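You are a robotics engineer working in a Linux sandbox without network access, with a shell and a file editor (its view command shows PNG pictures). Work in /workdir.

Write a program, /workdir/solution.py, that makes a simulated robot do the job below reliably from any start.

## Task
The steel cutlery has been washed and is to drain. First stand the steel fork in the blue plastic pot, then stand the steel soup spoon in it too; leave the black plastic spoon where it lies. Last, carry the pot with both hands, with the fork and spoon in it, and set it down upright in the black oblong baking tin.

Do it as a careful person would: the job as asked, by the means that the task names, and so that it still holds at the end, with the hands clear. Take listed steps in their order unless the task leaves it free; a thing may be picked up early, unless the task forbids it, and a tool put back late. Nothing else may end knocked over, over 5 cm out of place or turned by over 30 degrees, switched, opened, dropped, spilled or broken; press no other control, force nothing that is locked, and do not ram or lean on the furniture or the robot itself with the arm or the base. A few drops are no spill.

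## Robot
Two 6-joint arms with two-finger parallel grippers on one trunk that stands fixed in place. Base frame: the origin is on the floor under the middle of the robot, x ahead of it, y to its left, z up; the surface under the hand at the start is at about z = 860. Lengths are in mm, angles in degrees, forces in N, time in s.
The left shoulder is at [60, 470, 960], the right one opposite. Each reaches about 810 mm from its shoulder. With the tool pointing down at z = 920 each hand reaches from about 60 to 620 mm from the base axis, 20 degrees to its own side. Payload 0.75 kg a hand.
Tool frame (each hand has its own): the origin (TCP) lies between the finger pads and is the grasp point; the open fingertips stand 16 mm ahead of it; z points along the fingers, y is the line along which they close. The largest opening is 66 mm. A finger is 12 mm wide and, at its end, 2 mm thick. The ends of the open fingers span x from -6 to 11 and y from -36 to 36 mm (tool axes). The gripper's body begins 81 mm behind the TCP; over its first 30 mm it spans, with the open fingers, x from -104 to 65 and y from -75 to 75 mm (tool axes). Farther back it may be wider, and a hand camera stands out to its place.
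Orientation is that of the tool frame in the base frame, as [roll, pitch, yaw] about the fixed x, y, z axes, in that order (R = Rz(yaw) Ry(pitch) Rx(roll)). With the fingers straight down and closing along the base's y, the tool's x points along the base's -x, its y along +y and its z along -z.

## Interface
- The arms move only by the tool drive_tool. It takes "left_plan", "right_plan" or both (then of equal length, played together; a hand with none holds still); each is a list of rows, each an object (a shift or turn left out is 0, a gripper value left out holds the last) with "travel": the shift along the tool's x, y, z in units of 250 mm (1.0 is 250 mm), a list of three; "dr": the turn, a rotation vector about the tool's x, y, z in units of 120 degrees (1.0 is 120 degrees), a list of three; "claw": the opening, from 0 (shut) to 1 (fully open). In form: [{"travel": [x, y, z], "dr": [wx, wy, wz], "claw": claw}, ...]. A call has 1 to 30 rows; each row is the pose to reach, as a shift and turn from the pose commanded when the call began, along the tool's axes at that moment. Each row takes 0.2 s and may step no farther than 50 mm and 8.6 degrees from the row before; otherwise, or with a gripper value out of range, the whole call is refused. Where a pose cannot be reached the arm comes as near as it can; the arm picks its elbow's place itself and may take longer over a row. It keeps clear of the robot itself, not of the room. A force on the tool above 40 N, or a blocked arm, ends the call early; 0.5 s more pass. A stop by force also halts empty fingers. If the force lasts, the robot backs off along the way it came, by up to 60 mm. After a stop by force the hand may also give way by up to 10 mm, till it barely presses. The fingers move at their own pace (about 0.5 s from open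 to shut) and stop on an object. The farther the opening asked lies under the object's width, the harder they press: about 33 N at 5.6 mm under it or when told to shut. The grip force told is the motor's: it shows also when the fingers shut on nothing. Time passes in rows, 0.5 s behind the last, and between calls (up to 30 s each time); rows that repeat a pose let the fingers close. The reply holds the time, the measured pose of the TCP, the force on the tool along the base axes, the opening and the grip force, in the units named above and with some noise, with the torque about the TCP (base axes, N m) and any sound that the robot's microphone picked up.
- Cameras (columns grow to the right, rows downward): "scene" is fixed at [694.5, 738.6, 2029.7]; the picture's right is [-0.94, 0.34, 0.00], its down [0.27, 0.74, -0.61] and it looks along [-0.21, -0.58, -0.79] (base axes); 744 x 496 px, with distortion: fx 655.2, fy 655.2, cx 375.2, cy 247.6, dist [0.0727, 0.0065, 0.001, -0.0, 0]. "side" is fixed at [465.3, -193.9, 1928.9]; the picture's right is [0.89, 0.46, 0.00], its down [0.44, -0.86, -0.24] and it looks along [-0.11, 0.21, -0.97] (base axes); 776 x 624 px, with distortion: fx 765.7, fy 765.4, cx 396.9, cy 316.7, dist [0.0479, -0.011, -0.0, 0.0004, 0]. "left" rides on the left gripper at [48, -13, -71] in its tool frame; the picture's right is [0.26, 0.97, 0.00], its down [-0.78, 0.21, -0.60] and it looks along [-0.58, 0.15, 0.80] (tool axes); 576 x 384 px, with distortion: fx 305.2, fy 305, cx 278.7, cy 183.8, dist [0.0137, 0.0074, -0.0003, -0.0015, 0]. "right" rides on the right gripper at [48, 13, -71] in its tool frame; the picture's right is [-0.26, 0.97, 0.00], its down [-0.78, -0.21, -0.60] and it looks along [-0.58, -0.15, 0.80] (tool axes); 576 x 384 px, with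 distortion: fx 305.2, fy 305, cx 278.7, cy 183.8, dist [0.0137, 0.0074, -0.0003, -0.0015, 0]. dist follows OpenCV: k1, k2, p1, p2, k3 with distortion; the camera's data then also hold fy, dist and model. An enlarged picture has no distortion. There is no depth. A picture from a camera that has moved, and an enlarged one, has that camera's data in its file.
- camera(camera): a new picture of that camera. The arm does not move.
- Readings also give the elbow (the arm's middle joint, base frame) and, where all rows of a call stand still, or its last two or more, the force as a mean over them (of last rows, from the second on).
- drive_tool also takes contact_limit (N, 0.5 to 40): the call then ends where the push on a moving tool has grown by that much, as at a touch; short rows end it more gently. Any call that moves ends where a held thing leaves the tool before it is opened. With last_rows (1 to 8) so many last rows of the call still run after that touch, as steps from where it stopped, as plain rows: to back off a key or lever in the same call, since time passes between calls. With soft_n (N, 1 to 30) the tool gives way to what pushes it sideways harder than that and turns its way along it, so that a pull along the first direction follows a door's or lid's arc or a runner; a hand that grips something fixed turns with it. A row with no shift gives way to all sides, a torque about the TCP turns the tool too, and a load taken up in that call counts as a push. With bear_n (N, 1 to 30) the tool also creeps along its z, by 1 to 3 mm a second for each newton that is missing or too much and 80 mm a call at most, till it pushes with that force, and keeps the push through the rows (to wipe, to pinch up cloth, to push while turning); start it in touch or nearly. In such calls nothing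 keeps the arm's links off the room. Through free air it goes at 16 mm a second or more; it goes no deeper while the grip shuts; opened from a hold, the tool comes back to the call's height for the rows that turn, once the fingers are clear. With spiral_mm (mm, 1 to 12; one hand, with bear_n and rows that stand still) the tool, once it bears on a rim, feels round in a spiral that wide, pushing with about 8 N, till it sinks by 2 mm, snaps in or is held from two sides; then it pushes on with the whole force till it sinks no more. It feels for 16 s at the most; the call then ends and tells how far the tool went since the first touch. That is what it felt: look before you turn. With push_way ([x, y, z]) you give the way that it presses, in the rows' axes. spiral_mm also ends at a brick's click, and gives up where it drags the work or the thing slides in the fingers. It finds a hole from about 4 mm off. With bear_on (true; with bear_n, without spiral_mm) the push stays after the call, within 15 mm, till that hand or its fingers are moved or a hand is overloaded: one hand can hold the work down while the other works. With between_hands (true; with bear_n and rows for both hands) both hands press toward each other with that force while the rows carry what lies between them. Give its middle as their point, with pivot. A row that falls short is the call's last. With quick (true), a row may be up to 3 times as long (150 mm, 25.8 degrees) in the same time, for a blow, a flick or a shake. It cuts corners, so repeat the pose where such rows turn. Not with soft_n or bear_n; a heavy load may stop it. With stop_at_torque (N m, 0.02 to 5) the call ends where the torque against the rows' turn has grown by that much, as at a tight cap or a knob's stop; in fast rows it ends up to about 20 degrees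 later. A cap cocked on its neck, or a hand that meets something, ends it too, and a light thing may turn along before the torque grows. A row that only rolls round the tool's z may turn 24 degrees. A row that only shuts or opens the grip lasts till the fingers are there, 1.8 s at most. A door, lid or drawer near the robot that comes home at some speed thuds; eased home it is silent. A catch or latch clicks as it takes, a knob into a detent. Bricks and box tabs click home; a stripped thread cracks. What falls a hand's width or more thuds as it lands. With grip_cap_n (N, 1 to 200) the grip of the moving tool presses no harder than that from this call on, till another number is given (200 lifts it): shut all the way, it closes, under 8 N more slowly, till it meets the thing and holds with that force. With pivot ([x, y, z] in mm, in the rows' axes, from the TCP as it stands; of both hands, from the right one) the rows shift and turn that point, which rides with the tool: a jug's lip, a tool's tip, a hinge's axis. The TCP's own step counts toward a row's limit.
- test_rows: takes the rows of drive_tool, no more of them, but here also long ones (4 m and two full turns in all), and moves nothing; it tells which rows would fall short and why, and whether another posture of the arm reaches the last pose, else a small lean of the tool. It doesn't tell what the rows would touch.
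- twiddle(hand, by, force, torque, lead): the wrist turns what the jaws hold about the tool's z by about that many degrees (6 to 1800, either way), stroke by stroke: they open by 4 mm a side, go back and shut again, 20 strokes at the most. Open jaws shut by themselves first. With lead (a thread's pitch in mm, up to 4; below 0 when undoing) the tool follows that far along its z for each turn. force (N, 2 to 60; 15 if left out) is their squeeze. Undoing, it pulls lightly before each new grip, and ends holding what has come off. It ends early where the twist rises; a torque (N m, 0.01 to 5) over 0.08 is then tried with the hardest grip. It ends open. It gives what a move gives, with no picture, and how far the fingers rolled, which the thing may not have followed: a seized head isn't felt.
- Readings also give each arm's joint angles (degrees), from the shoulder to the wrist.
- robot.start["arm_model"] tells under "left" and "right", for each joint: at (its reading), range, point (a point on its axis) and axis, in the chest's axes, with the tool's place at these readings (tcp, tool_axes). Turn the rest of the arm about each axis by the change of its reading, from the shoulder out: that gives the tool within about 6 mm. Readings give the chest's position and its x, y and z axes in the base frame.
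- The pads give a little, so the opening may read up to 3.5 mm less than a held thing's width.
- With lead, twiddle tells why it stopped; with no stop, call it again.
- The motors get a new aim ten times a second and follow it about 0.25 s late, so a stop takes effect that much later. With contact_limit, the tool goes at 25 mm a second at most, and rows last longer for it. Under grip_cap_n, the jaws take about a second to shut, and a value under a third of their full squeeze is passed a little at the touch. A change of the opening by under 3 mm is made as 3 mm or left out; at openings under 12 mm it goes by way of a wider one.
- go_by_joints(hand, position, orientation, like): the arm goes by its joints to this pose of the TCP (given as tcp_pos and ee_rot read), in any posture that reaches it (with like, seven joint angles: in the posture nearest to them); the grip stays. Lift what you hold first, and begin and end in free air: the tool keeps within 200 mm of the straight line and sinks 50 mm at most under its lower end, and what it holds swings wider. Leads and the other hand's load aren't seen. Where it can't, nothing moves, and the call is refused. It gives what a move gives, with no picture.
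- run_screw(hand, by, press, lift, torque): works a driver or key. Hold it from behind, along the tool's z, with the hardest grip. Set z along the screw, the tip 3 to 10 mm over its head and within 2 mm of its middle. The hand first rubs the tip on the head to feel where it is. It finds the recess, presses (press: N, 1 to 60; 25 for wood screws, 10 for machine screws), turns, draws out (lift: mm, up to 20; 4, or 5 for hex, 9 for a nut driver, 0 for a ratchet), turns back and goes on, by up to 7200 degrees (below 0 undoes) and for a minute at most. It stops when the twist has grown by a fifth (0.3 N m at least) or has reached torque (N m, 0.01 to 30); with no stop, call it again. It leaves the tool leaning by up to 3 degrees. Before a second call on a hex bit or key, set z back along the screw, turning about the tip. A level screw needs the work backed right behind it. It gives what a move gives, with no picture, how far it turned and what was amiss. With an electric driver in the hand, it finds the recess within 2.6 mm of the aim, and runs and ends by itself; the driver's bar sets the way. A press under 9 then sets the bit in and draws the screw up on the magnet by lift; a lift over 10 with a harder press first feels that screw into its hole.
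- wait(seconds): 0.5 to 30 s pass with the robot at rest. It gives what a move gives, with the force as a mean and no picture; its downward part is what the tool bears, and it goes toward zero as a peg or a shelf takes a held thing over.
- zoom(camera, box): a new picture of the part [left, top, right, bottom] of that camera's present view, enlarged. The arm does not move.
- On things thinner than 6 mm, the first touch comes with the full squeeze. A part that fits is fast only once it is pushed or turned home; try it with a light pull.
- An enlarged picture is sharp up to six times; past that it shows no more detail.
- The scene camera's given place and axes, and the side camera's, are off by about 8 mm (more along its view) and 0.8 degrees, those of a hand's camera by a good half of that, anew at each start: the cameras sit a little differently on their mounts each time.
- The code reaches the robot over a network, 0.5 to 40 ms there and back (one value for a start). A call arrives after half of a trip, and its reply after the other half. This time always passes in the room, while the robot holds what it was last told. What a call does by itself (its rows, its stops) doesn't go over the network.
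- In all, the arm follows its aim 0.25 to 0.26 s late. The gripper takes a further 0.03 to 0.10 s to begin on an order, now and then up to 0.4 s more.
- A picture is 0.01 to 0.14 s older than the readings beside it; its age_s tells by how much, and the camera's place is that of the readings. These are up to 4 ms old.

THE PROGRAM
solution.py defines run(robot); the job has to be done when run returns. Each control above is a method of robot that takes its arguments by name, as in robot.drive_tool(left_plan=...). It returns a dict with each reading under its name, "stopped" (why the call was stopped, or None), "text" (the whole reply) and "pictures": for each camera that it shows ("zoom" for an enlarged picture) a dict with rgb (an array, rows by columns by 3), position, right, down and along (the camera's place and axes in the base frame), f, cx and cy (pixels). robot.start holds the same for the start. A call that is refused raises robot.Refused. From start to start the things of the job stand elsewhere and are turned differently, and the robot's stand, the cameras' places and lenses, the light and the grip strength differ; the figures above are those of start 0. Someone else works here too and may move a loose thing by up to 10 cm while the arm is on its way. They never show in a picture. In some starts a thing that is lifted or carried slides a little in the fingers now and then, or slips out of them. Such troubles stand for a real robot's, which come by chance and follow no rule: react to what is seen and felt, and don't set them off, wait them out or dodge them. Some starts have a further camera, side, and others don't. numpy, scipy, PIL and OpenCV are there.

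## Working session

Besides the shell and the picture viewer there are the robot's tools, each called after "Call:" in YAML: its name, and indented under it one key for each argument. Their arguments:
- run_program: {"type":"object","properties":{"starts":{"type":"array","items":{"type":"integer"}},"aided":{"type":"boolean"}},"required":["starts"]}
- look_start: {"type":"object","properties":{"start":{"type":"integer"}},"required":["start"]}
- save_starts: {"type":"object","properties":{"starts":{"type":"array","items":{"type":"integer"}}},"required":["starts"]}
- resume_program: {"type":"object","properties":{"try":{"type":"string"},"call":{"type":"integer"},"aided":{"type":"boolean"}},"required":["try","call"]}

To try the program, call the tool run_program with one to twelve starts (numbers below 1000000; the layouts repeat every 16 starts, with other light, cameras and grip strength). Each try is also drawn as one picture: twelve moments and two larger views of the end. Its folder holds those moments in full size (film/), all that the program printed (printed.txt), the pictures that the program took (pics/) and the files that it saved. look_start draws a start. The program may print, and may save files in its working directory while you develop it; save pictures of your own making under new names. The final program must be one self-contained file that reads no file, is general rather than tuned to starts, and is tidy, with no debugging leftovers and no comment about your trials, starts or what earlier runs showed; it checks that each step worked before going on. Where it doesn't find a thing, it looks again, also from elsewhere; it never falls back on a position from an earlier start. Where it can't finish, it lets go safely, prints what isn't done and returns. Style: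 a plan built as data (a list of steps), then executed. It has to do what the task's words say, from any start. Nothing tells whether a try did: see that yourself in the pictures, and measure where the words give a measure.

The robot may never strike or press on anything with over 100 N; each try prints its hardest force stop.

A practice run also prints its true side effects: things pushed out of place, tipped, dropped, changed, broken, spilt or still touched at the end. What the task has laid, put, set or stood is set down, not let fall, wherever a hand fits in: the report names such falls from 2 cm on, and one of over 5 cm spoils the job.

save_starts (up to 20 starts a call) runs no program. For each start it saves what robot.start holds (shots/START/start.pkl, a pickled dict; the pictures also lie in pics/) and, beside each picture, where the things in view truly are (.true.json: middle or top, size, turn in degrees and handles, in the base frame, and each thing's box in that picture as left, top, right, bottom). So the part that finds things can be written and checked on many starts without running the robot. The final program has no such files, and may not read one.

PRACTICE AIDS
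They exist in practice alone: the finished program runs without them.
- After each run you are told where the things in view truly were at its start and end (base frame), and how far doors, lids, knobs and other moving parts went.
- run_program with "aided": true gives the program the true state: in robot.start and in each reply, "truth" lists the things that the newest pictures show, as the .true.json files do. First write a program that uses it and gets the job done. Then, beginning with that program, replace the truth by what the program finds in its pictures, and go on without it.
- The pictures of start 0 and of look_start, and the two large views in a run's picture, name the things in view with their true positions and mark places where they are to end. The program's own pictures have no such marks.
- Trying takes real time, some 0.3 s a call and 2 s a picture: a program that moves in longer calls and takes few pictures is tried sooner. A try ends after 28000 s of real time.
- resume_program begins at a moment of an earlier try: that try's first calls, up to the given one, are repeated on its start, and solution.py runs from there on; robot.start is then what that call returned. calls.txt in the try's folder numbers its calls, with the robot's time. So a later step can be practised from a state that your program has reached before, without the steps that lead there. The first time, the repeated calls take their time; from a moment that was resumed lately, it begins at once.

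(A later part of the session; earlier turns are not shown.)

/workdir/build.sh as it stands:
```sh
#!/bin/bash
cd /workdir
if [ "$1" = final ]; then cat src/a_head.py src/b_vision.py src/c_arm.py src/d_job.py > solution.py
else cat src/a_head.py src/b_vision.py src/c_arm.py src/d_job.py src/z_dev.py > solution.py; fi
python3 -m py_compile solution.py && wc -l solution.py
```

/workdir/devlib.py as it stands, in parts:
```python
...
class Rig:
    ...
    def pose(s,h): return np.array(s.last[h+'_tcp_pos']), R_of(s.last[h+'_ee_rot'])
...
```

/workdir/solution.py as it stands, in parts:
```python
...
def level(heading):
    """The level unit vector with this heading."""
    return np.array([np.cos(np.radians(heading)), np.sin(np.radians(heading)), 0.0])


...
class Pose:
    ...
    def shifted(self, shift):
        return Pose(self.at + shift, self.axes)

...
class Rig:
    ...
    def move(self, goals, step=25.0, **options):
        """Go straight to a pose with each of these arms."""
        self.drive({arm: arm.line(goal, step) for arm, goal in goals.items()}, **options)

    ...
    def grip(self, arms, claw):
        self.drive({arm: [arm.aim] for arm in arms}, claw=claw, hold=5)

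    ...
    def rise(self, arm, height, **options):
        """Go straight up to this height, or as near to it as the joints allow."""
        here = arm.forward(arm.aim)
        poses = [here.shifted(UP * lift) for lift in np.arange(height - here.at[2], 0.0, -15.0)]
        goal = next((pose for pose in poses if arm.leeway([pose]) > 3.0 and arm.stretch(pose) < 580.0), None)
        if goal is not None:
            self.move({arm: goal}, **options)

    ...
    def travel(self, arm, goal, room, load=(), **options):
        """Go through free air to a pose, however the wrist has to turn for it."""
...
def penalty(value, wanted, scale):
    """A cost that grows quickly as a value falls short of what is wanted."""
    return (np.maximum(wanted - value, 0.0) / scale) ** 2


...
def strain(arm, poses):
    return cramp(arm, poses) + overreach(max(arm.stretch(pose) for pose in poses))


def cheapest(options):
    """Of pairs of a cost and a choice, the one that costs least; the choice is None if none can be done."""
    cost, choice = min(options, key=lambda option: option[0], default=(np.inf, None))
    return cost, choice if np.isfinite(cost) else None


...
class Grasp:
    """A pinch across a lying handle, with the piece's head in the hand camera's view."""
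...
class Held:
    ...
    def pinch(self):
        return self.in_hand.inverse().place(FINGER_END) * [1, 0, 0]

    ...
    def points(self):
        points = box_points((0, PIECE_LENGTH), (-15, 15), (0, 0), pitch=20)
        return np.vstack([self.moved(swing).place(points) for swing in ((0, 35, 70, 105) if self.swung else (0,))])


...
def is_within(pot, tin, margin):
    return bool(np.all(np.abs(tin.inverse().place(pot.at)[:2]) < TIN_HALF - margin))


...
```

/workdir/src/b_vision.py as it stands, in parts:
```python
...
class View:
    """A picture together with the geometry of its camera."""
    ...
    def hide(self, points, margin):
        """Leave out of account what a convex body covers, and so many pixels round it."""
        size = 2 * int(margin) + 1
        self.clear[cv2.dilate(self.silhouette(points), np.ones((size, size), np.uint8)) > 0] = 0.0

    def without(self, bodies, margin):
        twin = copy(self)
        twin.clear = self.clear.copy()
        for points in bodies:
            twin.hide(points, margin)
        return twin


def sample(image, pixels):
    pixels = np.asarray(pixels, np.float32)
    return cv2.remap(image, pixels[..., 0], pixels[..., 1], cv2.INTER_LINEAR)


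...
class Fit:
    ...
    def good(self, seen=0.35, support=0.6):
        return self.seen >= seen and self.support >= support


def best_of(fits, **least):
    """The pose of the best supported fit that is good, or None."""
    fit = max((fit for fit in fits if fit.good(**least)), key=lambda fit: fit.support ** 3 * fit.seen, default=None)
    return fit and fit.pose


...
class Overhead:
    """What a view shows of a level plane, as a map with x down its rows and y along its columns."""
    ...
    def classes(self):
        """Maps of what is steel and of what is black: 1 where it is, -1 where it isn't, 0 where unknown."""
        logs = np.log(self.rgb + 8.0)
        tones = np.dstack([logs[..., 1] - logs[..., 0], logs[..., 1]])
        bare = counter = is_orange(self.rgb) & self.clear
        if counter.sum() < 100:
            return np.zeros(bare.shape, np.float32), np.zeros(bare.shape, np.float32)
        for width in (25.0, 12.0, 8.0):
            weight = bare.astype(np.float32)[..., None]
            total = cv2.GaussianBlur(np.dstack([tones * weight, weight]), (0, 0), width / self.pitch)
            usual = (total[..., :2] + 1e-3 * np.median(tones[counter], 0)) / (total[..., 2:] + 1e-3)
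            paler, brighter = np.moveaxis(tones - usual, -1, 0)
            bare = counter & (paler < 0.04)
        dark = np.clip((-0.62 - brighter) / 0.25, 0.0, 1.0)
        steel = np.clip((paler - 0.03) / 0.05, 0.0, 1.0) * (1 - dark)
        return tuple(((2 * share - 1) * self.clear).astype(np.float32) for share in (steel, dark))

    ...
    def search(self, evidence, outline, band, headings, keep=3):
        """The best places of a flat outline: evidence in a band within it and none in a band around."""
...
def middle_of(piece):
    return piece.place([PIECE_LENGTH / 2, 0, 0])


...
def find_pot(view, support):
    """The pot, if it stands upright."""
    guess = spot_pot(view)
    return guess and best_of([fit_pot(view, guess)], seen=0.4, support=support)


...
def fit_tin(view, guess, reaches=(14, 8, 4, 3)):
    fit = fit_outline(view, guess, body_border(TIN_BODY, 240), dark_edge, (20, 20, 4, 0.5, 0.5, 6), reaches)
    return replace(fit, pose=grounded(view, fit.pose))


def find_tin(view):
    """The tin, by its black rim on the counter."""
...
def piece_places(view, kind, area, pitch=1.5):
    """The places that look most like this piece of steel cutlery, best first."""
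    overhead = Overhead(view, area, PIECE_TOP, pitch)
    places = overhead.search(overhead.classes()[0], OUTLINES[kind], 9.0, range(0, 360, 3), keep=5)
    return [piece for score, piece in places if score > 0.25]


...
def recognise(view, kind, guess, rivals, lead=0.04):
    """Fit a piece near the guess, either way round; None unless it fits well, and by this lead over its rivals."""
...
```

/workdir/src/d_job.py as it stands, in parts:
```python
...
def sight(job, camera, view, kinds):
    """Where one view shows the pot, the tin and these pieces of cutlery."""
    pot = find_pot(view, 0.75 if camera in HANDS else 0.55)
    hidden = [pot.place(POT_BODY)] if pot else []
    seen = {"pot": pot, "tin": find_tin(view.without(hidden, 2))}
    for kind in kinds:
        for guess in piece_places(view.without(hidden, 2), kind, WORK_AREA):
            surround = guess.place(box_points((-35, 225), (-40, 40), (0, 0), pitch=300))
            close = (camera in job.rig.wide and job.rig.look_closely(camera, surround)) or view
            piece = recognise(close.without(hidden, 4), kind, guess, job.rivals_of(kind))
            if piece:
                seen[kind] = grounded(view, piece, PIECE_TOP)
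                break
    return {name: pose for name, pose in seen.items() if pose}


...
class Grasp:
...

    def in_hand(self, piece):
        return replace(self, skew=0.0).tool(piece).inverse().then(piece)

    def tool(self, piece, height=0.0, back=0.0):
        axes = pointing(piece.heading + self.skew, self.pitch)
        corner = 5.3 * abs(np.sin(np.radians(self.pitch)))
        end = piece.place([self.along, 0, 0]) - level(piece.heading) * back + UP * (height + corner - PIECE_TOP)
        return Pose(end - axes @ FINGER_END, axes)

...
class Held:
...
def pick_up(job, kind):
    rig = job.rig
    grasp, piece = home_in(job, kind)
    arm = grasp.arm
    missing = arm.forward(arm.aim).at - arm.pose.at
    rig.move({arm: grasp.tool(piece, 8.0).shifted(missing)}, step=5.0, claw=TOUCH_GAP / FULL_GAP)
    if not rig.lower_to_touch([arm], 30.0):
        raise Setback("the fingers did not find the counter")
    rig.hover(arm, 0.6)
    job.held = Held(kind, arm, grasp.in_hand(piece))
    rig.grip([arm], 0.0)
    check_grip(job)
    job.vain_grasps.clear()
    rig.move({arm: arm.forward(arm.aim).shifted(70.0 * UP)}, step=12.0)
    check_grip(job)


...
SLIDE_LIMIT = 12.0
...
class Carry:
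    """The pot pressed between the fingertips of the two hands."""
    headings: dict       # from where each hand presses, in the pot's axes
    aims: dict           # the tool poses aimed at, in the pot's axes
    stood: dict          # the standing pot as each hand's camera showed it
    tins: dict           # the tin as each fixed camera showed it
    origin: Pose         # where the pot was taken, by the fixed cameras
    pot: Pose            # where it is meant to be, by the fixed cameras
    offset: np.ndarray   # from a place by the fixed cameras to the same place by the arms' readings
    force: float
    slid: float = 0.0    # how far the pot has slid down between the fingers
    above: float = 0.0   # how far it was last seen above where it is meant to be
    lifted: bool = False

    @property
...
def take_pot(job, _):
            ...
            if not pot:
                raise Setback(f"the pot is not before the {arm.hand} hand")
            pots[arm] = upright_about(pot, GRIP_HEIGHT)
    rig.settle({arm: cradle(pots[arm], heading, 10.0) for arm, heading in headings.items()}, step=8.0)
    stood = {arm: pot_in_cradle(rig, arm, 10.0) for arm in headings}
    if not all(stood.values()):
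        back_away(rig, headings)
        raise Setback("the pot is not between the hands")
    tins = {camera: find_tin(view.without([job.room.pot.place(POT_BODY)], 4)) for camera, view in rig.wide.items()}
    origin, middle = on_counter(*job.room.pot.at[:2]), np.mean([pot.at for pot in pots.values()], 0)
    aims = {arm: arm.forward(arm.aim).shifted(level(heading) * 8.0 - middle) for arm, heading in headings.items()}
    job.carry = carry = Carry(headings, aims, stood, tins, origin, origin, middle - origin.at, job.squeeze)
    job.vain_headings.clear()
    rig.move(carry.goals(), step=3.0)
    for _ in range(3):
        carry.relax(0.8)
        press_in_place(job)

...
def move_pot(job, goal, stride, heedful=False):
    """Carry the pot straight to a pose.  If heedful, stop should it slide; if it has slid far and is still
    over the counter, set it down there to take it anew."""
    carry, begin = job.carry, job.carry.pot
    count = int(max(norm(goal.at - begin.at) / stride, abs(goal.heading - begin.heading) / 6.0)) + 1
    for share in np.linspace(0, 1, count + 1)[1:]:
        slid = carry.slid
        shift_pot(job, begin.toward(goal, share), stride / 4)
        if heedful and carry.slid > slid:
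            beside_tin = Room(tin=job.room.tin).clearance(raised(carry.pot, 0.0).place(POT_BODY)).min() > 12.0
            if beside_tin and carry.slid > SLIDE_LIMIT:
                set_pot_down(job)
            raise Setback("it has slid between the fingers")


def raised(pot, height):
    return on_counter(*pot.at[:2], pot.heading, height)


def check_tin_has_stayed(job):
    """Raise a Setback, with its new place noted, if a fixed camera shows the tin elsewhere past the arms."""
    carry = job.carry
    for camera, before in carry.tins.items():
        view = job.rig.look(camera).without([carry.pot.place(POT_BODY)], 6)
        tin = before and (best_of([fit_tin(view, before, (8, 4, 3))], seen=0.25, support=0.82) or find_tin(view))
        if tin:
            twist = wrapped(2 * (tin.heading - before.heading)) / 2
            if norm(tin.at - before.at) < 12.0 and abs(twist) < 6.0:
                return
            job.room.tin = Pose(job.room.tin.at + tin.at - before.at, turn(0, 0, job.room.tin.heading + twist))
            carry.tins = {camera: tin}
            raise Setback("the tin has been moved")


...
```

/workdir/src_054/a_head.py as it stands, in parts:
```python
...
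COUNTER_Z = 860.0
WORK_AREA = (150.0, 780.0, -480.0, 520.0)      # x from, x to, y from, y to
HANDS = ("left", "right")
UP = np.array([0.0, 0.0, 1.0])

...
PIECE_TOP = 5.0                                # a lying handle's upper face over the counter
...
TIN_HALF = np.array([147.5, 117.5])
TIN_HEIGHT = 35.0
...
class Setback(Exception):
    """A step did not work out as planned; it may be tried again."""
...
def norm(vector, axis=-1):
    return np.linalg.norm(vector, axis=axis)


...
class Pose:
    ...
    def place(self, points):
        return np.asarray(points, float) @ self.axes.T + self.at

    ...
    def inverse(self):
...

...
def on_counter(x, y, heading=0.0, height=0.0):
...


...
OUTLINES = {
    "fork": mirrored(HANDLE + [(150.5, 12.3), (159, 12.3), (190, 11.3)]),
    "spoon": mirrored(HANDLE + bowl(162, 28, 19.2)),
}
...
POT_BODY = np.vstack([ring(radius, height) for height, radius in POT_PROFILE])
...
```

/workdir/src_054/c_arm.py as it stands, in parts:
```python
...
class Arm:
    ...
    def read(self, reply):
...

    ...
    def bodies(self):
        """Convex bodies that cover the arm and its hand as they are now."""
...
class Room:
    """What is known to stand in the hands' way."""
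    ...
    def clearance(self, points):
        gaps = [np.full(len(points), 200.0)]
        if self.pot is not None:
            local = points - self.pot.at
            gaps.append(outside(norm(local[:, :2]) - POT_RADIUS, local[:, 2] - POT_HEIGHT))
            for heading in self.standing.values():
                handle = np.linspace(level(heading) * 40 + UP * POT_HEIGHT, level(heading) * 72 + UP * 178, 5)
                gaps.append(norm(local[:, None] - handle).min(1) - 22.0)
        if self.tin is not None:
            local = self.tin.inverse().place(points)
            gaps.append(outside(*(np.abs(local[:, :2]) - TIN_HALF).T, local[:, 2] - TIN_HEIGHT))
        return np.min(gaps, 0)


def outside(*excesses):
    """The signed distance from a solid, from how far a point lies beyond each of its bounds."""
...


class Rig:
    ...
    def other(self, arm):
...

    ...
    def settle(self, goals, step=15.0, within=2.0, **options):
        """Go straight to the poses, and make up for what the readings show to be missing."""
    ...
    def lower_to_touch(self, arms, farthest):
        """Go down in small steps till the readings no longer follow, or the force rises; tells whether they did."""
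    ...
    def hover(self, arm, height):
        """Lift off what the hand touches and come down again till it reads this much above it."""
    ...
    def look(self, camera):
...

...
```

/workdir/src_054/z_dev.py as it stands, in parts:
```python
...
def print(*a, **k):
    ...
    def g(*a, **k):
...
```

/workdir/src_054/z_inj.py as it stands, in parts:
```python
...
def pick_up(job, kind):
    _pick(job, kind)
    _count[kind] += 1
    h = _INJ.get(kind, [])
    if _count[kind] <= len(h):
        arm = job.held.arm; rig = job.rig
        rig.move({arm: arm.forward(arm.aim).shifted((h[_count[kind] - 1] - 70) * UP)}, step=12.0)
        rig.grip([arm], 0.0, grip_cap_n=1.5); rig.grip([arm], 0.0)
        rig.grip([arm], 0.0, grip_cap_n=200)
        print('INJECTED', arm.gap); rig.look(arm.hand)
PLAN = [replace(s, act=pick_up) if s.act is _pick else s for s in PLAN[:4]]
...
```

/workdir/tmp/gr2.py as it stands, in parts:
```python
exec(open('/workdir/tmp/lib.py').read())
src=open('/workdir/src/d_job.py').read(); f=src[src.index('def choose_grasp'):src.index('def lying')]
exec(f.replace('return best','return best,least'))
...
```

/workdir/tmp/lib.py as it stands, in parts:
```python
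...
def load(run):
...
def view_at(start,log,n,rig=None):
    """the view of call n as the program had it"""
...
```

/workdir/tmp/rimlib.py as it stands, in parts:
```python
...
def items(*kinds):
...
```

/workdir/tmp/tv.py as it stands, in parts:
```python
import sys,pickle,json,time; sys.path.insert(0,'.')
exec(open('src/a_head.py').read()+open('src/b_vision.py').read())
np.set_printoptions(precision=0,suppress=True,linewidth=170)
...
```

View /workdir/tmp/a.png

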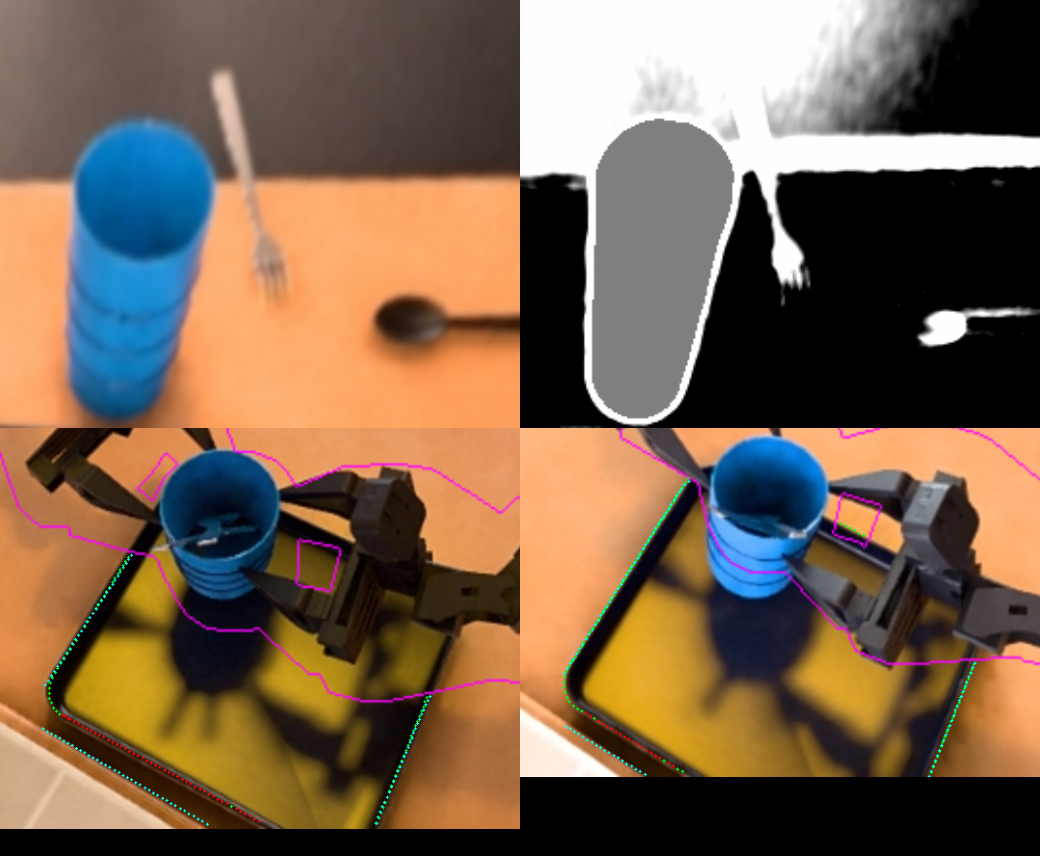

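```bash
cd /workdir && cat src/[a-d]_*.py > tmp/old_check.py && python3 - <<'E'
def sub(f,a,b):
    s=open(f).read(); assert s.count(a)==1,(f,a,s.count(a)); open(f,'w').write(s.replace(a,b))
f='src/a_head.py'
sub(f,'''WORK_AREA = (150.0, 780.0, -480.0, 520.0)      # x from, x to, y from, y to
''','''WORK_AREA = (150.0, 780.0, -480.0, 520.0)      # x from, x to, y from, y to
PIECE_AREA = (90.0, *WORK_AREA[1:])            # a handle may jut out over the counter's edge
''')
f='src/b_vision.py'
sub(f,'''        steel = np.clip((paler - 0.03) / 0.05, 0.0, 1.0) * (1 - dark)
''','''        around = np.log(cv2.medianBlur(self.rgb[..., 1].astype(np.uint8), 2 * int(24 / self.pitch) + 1) + 8.0)
        on_dark = around < np.median(tones[counter, 1]) - 0.4
        steel = np.where(on_dark, (tones[..., 1] - around - 0.2) / 0.2, (paler - 0.03) / 0.05).clip(0, 1) * (1 - dark)
''')
sub(f,'''        """Maps of what is steel and of what is black: 1 where it is, -1 where it isn't, 0 where unknown."""
''','''        """Maps of what is steel and of what is black: 1 where it is, -1 where it isn't, 0 where unknown.
        Steel is paler than the counter, and brighter than a dark ground."""
''')
sub(f,'range(0, 360, 3), keep=5)','range(0, 360, 3), keep=6)')
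sub(f,'''        for points in bodies:
            twin.hide(points, margin)
        return twin
''','''        for points in bodies:
            twin.hide(points, margin)
        return twin

    def masked_like(self, other):
        twin = copy(self)
        twin.clear = self.clear * other.clear
        return twin
''')
f='src/c_arm.py'
sub(f,'''            gaps.append(outside(*(np.abs(local[:, :2]) - TIN_HALF).T, local[:, 2] - TIN_HEIGHT))
''','''            from_wall = np.abs(outside(*(np.abs(local[:, :2]) - TIN_HALF + 6.0).T)) - 6.0
            gaps.append(outside(from_wall, local[:, 2] - TIN_HEIGHT))
''')
f='src/d_job.py'
sub(f,'piece_places(view.without(hidden, 2), kind, WORK_AREA)','piece_places(view.without(hidden, 2), kind, PIECE_AREA)')
sub(f,'''    def in_hand(self, piece):
        return replace(self, skew=0.0).tool(piece).inverse().then(piece)
''','''    def in_hand(self, piece, height=0.0):
        return replace(self, skew=0.0).tool(piece, height).inverse().then(piece)
''')
sub(f,'''    if not rig.lower_to_touch([arm], 30.0):
        raise Setback("the fingers did not find the counter")
    rig.hover(arm, 0.6)
    job.held = Held(kind, arm, grasp.in_hand(piece))
''','''    if rig.lower_to_touch([arm], 30.0):
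        rig.hover(arm, 0.6)
        job.held = Held(kind, arm, grasp.in_hand(piece))
    else:                                              # the handle juts out over the counter's edge
        rig.settle({arm: grasp.tool(piece, -6.0)}, step=5.0, within=1.0)
        job.held = Held(kind, arm, grasp.in_hand(piece, -3.5))
''')
sub(f,'''    tins: dict           # the tin as each fixed camera showed it
''','''    tins: dict           # each fixed camera's view of the tin, and where that showed it
''')
sub(f,'''    tins = {camera: find_tin(view.without([job.room.pot.place(POT_BODY)], 4)) for camera, view in rig.wide.items()}
''','''    views = {camera: view.without([job.room.pot.place(POT_BODY)], 4) for camera, view in rig.wide.items()}
    tins = {camera: (view, tin) for camera, view in views.items() if (tin := find_tin(view))}
''')
sub(f,'''    """Raise a Setback, with its new place noted, if a fixed camera shows the tin elsewhere past the arms."""
    carry = job.carry
    for camera, before in carry.tins.items():
        view = job.rig.look(camera).without([carry.pot.place(POT_BODY)], 6)
        tin = before and (best_of([fit_tin(view, before, (8, 4, 3))], seen=0.25, support=0.82) or find_tin(view))
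        if tin:
''','''    """Raise a Setback, with its new place noted, if a fixed camera shows the tin elsewhere past the arms.
    It has stayed if what is not hidden of its outline fits as well as the same part did before."""
    carry = job.carry
    for camera, (earlier, before) in carry.tins.items():
        view = job.rig.look(camera).without([carry.pot.place(POT_BODY)], 6)
        then, now = (fit_tin(each, before, (8, 4, 3)) for each in (earlier.masked_like(view), view))
        if now.good(0.25, max(then.support - 0.12, 0.45)) and norm(now.pose.at - then.pose.at) < 8.0:
            return
        tin = find_tin(view)
        if tin:
''')
sub(f,'carry.tins = {camera: tin}','carry.tins = {camera: (view, tin)}')
sub(f,'''    over the counter, set it down there to take it anew."""''','''    clear of the tin's wall, set it down there to take it anew."""''')
sub(f,'''            beside_tin = Room(tin=job.room.tin).clearance(raised(carry.pot, 0.0).place(POT_BODY)).min() > 12.0
            if beside_tin and carry.slid > SLIDE_LIMIT:
''','''            clear = Room(tin=job.room.tin).clearance(raised(carry.pot, 0.0).place(POT_BODY)).min() > 12.0
            if clear and carry.slid > SLIDE_LIMIT:
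''')
E
cat src/[a-d]_*.py > tmp/final_check.py; awk 'length>120' src/[a-d]_*.py
cat > tmp/rank.py <<'E'
import pickle,sys,numpy as np,glob,json,collections
sys.path.insert(0,'/workdir/tmp')
import final_check as S, old_check as O
R={0:[],1:[]}
for f in sorted(glob.glob('/workdir/shots/*/start.pkl'))[int(sys.argv[1])::2]:
    st=pickle.load(open(f,'rb')); d=f[:-9]
    for c in ('scene','side'):
        if c not in st['pictures']: continue
        T=json.load(open(glob.glob(d+f'pics/*{c}*.true.json')[0])); T=T if isinstance(T,list) else T.get('things',T)
        T={t['name']:t for t in T}
        for kind,name in (('fork','fork'),('spoon','soup spoon')):
            if name not in T: continue
            c0=np.array(T[name].get('centre') or T[name]['middle']); r=[]
            for i,(M,area) in enumerate(((O,O.WORK_AREA),(S,S.PIECE_AREA))):
                v=M.View(st['pictures'][c]); p=M.find_pot(v,.55); v=v.without([p.place(M.POT_BODY)] if p else [],2)
                pl=M.piece_places(v,kind,area); k=[j for j,g in enumerate(pl) if np.linalg.norm((M.middle_of(g)-c0)[:2])<50]
                r.append(k[0] if k else 9); R[i].append(r[-1])
            if r[1]>r[0] and r[1]>2: print(d,c,kind,r)
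for i in R: print(i,sorted(collections.Counter(R[i]).items()))
E
export OMP_NUM_THREADS=1 OPENBLAS_NUM_THREADS=1; ls shots | wc -l; timeout 550 python3 tmp/rank.py 0 > tmp/m1.txt 2>&1 & timeout 550 python3 tmp/rank.py 1 > tmp/m2.txt 2>&1; wait; cat tmp/m1.txt tmp/m2.txt
```

```text
16
/workdir/shots/6/ side spoon [0, 3]
0 [(0, 24), (1, 5), (3, 1), (9, 2)]
1 [(0, 21), (1, 9), (3, 1), (9, 1)]
0 [(0, 23), (1, 7), (4, 1), (9, 1)]
1 [(0, 26), (1, 4), (2, 1), (9, 1)]
```

```bash
cd /workdir && cat > tmp/v148.py <<'E'
exec(open('/workdir/tmp/lib.py').read())
start,log=load('055_start148'); ims=[]
v,rig=view_at(start,log,43); v=v.without([b for a in rig.arms.values() for b in a.bodies()],6)
ov=Overhead(v,PIECE_AREA,PIECE_TOP,1.5); c=ov.classes()[0]
print([(round(s,2),*middle_of(g)[:2].round().astype(int).tolist(),round(g.heading)) for s,g in ov.search(c,OUTLINES['fork'],9.,range(0,360,3),keep=8)])
for n in (51,):
    z,_=view_at(start,log,n); print(recognise(z,'fork',on_counter(125,93,13,5),['spoon']))
import re
for run in sorted(os.path.basename(x) for x in glob.glob('runs/05[45]*')):
    ns=[int(x) for x in re.findall(r'\[(\d+)\] best_of check_tin',open(f'runs/{run}/trace.txt').read())]
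    if not ns: continue
    start,log=load(run); out=[]
    for n in ns[:3]:
        c=log[n][1]['camera']; v,rig=view_at(start,log,0 or n); v=v.without([b for a in rig.arms.values() for b in a.bodies()],6)
        pot=on_counter(*(np.mean([a.pose.at for a in rig.arms.values()],0)[:2]+[5,0]),0,45); v=v.without([pot.place(POT_BODY)],6)
        e=View(list(next(r for nm,k,r in log[1:] if nm=='camera' and k['camera']==c)['pictures'].values())[0]); b=find_tin(e)
        if not b: continue
        then,now=(fit_tin(x,b,(8,4,3)) for x in (e.masked_like(v),v))
        ok=now.good(.25,max(then.support-.12,.45)) and norm(now.pose.at-then.pose.at)<8
        if not ok or run[-3:] in('139','155'): out.append(f"{c} {ok} seen {now.seen:.2f} {then.support:.2f}>{now.support:.2f} d{norm(now.pose.at-then.pose.at):.0f}")
    if out: print(run,out)
E
python3 tmp/v148.py
```

```text
[(0.68, 326, -204, 0), (0.64, 234, 92, 15), (0.6, 624, 382, 132), (0.59, 678, 326, -45), (0.52, 746, 292, -90), (0.49, 748, -55, 87), (0.47, 704, 411, 93), (0.46, 748, -102, 87)]
Pose(at=array([125.1,  93.3, 856.6]), axes=array([[ 1. , -0.2, -0. ],
       [ 0.2,  1. ,  0. ],
       [ 0. , -0. ,  1. ]]))
054_start126 ['scene False seen 0.25 1.00>1.00 d0', 'scene False seen 0.24 1.00>1.00 d1']
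054_start139 ['scene True seen 0.44 0.84>0.83 d0', 'scene True seen 0.41 0.83>0.82 d0', 'scene True seen 0.39 0.83>0.83 d0']
055_start155 ['scene True seen 0.45 0.56>0.60 d1', 'scene True seen 0.41 0.52>0.55 d0', 'scene True seen 0.40 0.51>0.60 d1']
```

```bash
cd /workdir && cat > src/z_inj2.py <<'E'

# ---- misplacing injection (dev only)
_pick = pick_up
_count = Counter()
def pick_up(job, kind):
    _pick(job, kind)
    _count[kind] += 1
    if _count[kind] > 1: return
    held, rig = job.held, job.rig; arm = held.arm
    rig.rise(arm, 1060.0)
    g = Grasp(arm, held.pinch[0], 10.0); opts = []
    if kind == 'fork':
        for h, a, b in product(range(-180, 180, 15), (-40, 0, 40), (-50, -25, 0, 25, 50)):
            p = on_counter(*job.room.tin.place([a, b, 0])[:2], h, 9.0).shifted(-level(h) * 95)
            if all(is_within(Pose(p.place([x, 0, 0])), job.room.tin, 40.0) for x in (0, 190)):
                opts.append((strain(arm, [g.tool(p, 150), g.tool(p, 8)]), p))
    else:
        for h, y in product(range(-30, 31, 15), range(-220, -80, 20)):
            p = on_counter(138, y, h, 5.0)
            opts.append((strain(arm, [g.tool(p, 150), g.tool(p, 8)]) + abs(h - 15) / 20 + penalty(job.room.clearance(p.place([[190, 0, 0]])).min(), 70, 10), p))
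    p = cheapest(opts)[1]
    if p is None: print('NO INJECTION'); return
    rig.travel(arm, g.tool(p, 170), job.room, [held.points()])
    rig.move({arm: g.tool(p, 12)}, step=12.0)
    rig.grip([arm], 0.6); job.held = None
    raise Setback('INJECTED')
PLAN = [replace(s, act=pick_up, tries=6) if s.act is _pick else s for s in PLAN[:6]]
E
./build.sh; cat src/z_inj2.py >> solution.py
```

```text
1941 solution.py
```

Call:
run_program:
  starts: [4,5,6,13,14,2]
  aided: true

```text
start 4: the program ran to its end; ended at 241 s after 183 calls; force stops 0; side effects: none; picture: runs/056_start4/film.png
truly, at the start (base frame, mm): fork middle [304.0, 112.0, 863.0], turned -4.0 degrees; cutlery pot middle [356.0, 0.0, 918.0], turned -90.0 degrees; soup spoon middle [311.0, -199.0, 863.0], turned -2.0 degrees; pie tin middle [554.0, -65.0, 877.0], turned -95.0 degrees; salad spoon middle [326.0, 300.0, 863.0], turned -90.0 degrees
truly, at the end (base frame, mm): fork middle [380.0, -10.0, 943.0], turned 162.0 degrees; cutlery pot middle [358.0, -9.0, 918.0], turned -90.0 degrees; soup spoon middle [374.0, -11.0, 944.0], turned -176.0 degrees; pie tin middle [554.0, -65.0, 877.0], turned -95.0 degrees; salad spoon middle [326.0, 300.0, 863.0], turned -90.0 degrees; mug middle [377.0, 607.0, 905.0], turned -100.0 degrees
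truly, parts that move: utensil drawer slides from 0 (shut) to 351 (open) mm: 0 at the start, 0 to 0 on the way, 0 at the end; cutlery drawer slides from 0 (shut) to 351 (open) mm: 0 at the start, 0 to 0 on the way, 0 at the end
[103] Could not pick up the spoon: INJECTED.
[183] The pot stands in the tin with the fork and the spoon in it.

start 5: the program ran to its end; ended at 268 s after 186 calls; force stops 0; side effects: none; picture: runs/056_start5/film.png
truly, at the start (base frame, mm): fork middle [364.0, 225.0, 863.0], turned -12.0 degrees; cutlery pot middle [265.0, 132.0, 918.0], turned -4.0 degrees; soup spoon middle [309.0, -162.0, 863.0], turned 174.0 degrees; pie tin middle [571.0, 24.0, 877.0], turned -86.0 degrees; salad spoon middle [324.0, 400.0, 863.0], turned -90.0 degrees
truly, at the end (base frame, mm): fork middle [285.0, 137.0, 942.0], turned 174.0 degrees; cutlery pot middle [265.0, 132.0, 918.0], turned -4.0 degrees; soup spoon middle [278.0, 140.0, 944.0], turned -144.0 degrees; pie tin middle [571.0, 24.0, 877.0], turned -86.0 degrees; salad spoon middle [324.0, 400.0, 863.0], turned -90.0 degrees
truly, parts that move: utensil drawer slides from 0 (shut) to 351 (open) mm: 0 at the start, 0 to 0 on the way, 0 at the end; cutlery drawer slides from 0 (shut) to 351 (open) mm: 0 at the start, 0 to 0 on the way, 0 at the end; towel drawer slides from 0 (shut) to 351 (open) mm: 0 at the start, 0 to 0 on the way, 0 at the end
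[104] Could not pick up the spoon: INJECTED.
[147] Could not stand the spoon in the pot: the pot is not under the hand.
[186] The pot stands in the tin with the fork and the spoon in it.

start 6: the program ran to its end; ended at 312 s after 234 calls; force stops 0; side effects: none; picture: runs/056_start6/film.png
truly, at the start (base frame, mm): fork middle [258.0, 180.0, 863.0], turned 86.0 degrees; cutlery pot middle [387.0, 50.0, 918.0], turned -90.0 degrees; soup spoon middle [361.0, -145.0, 863.0], turned 75.0 degrees; pie tin middle [575.0, -36.0, 877.0], turned 88.0 degrees; salad spoon middle [357.0, 350.0, 863.0], turned -90.0 degrees; drinking bottle cap middle [600.0, 510.0, 1077.0], turned -90.0 degrees
truly, at the end (base frame, mm): fork middle [406.0, 51.0, 942.0], turned 166.0 degrees; cutlery pot middle [387.0, 50.0, 918.0], turned -90.0 degrees; soup spoon middle [397.0, 62.0, 944.0], turned -140.0 degrees; pie tin middle [575.0, -36.0, 877.0], turned 88.0 degrees; salad spoon middle [357.0, 350.0, 863.0], turned -90.0 degrees
truly, parts that move: utensil drawer slides from 0 (shut) to 351 (open) mm: 0 at the start, 0 to 0 on the way, 0 at the end; towel drawer slides from 0 (shut) to 351 (open) mm: 0 at the start, 0 to 0 on the way, 0 at the end
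[110] Could not pick up the spoon: INJECTED.
[124] Could not pick up the spoon: the spoon is not where it was seen.
[132] Could not pick up the spoon: the spoon is not where it was seen.
[146] Could not pick up the spoon: the spoon is not where it was seen.
[153] Could not pick up the spoon: the spoon is not where it was seen.
[234] The pot stands in the tin with the fork and the spoon in it.

start 13: the program ran to its end; ended at 216 s after 148 calls; force stops 0; side effects: none; picture: runs/056_start13/film.png
truly, at the start (base frame, mm): fork middle [290.0, 156.0, 863.0], turned 10.0 degrees; cutlery pot middle [353.0, 50.0, 918.0], turned -90.0 degrees; soup spoon middle [291.0, -184.0, 863.0], turned -104.0 degrees; pie tin middle [603.0, 39.0, 877.0], turned 86.0 degrees; salad spoon middle [323.0, 350.0, 863.0], turned -90.0 degrees
truly, at the end (base frame, mm): fork middle [373.0, 50.0, 941.0], turned -174.0 degrees; cutlery pot middle [353.0, 50.0, 918.0], turned -90.0 degrees; soup spoon middle [234.0, -197.0, 862.0], turned 14.0 degrees; pie tin middle [603.0, 39.0, 877.0], turned 86.0 degrees; salad spoon middle [323.0, 350.0, 863.0], turned -90.0 degrees
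truly, parts that move: utensil drawer slides from 0 (shut) to 351 (open) mm: 0 at the start, 0 to 0 on the way, 0 at the end; cutlery drawer slides from 0 (shut) to 351 (open) mm: 0 at the start, 0 to 0 on the way, 0 at the end
[100] Could not pick up the spoon: INJECTED.
[114] Could not pick up the spoon: the spoon is not where it was seen.
[122] Could not pick up the spoon: the spoon is not where it was seen.
[130] Could not pick up the spoon: the spoon is not where it was seen.
[137] Could not pick up the spoon: the spoon is not where it was seen.
[145] Could not pick up the spoon: the spoon is not where it was seen.
[148] Not done: pick up the spoon; stand the spoon in the pot.

start 14: the program ran to its end; ended at 282 s after 216 calls; force stops 0; side effects: none; picture: runs/056_start14/film.png
truly, at the start (base frame, mm): fork middle [263.0, 169.0, 863.0], turned -154.0 degrees; cutlery pot middle [366.0, 50.0, 918.0], turned -90.0 degrees; soup spoon middle [313.0, -117.0, 863.0], turned 67.0 degrees; pie tin middle [588.0, 65.0, 877.0], turned 104.0 degrees; salad spoon middle [336.0, 350.0, 863.0], turned -90.0 degrees; drinking bottle cap middle [600.0, 510.0, 1077.0], turned -90.0 degrees
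truly, at the end (base frame, mm): fork middle [388.0, 48.0, 942.0], turned 173.0 degrees; cutlery pot middle [369.0, 47.0, 918.0], turned -92.0 degrees; soup spoon middle [389.0, 35.0, 947.0], turned -163.0 degrees; pie tin middle [588.0, 65.0, 877.0], turned 104.0 degrees; salad spoon middle [336.0, 350.0, 863.0], turned -90.0 degrees
truly, parts that move: utensil drawer slides from 0 (shut) to 351 (open) mm: 0 at the start, 0 to 0 on the way, 0 at the end; towel drawer slides from 0 (shut) to 351 (open) mm: 0 at the start, 0 to 0 on the way, 0 at the end
[17] Could not pick up the fork: the fork is no longer under the hand.
[117] Could not pick up the spoon: INJECTED.
[125] Could not pick up the spoon: the spoon is not where it was seen.
[216] The pot stands in the tin with the fork and the spoon in it.

start 2: the program ran to its end; ended at 343 s after 268 calls; force stops 1, the hardest at 40 N; side effects: none; picture: runs/056_start2/film.png
truly, at the start (base frame, mm): fork middle [279.0, 187.0, 863.0], turned -89.0 degrees; cutlery pot middle [376.0, 50.0, 918.0], turned -90.0 degrees; soup spoon middle [276.0, -53.0, 862.0], turned 15.0 degrees; pie tin middle [610.0, 13.0, 877.0], turned 0.0 degrees; salad spoon middle [346.0, 350.0, 863.0], turned -90.0 degrees
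truly, at the end (base frame, mm): fork middle [397.0, 75.0, 941.0], turned -163.0 degrees; cutlery pot middle [380.0, 61.0, 918.0], turned -88.0 degrees; soup spoon middle [399.0, 65.0, 943.0], turned -144.0 degrees; pie tin middle [610.0, 13.0, 877.0], turned 0.0 degrees; salad spoon middle [346.0, 350.0, 863.0], turned -90.0 degrees
truly, parts that move: cutlery drawer slides from 0 (shut) to 351 (open) mm: 0 at the start, 0 to 0 on the way, 0 at the end; utensil drawer slides from 0 (shut) to 351 (open) mm: 0 at the start, 0 to 0 on the way, 0 at the end; towel drawer slides from 0 (shut) to 351 (open) mm: 0 at the start, 0 to 0 on the way, 0 at the end
[14] Could not pick up the fork: the fork is no longer under the hand.
[119] Could not pick up the spoon: INJECTED.
[127] Could not pick up the spoon: the spoon is not where it was seen.
[174] STOP time: 222.3 | left_tcp_pos: [118.9, 332.1, 1075.1] | left_ee_rot: [-179.9, 0.2, 113.1] | left_contact_force: [1.0, -0.3, 0.4] | left_wrist_torque: [-0.01, -0.01, -0.03] | left_finger_gap: 66.0 | left_gripper_force: 0.0 | left
[174] Could not pick up the spoon: stopped in row 2 (right hand): the force on the tool passed its limit at 40 N (the readings are from after the stop); the commanded pose is now the measured one.
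[182] Could not pick up the spoon: the spoon is not where it was seen.
[268] The pot stands in the tin with the fork and the spoon in it.
```

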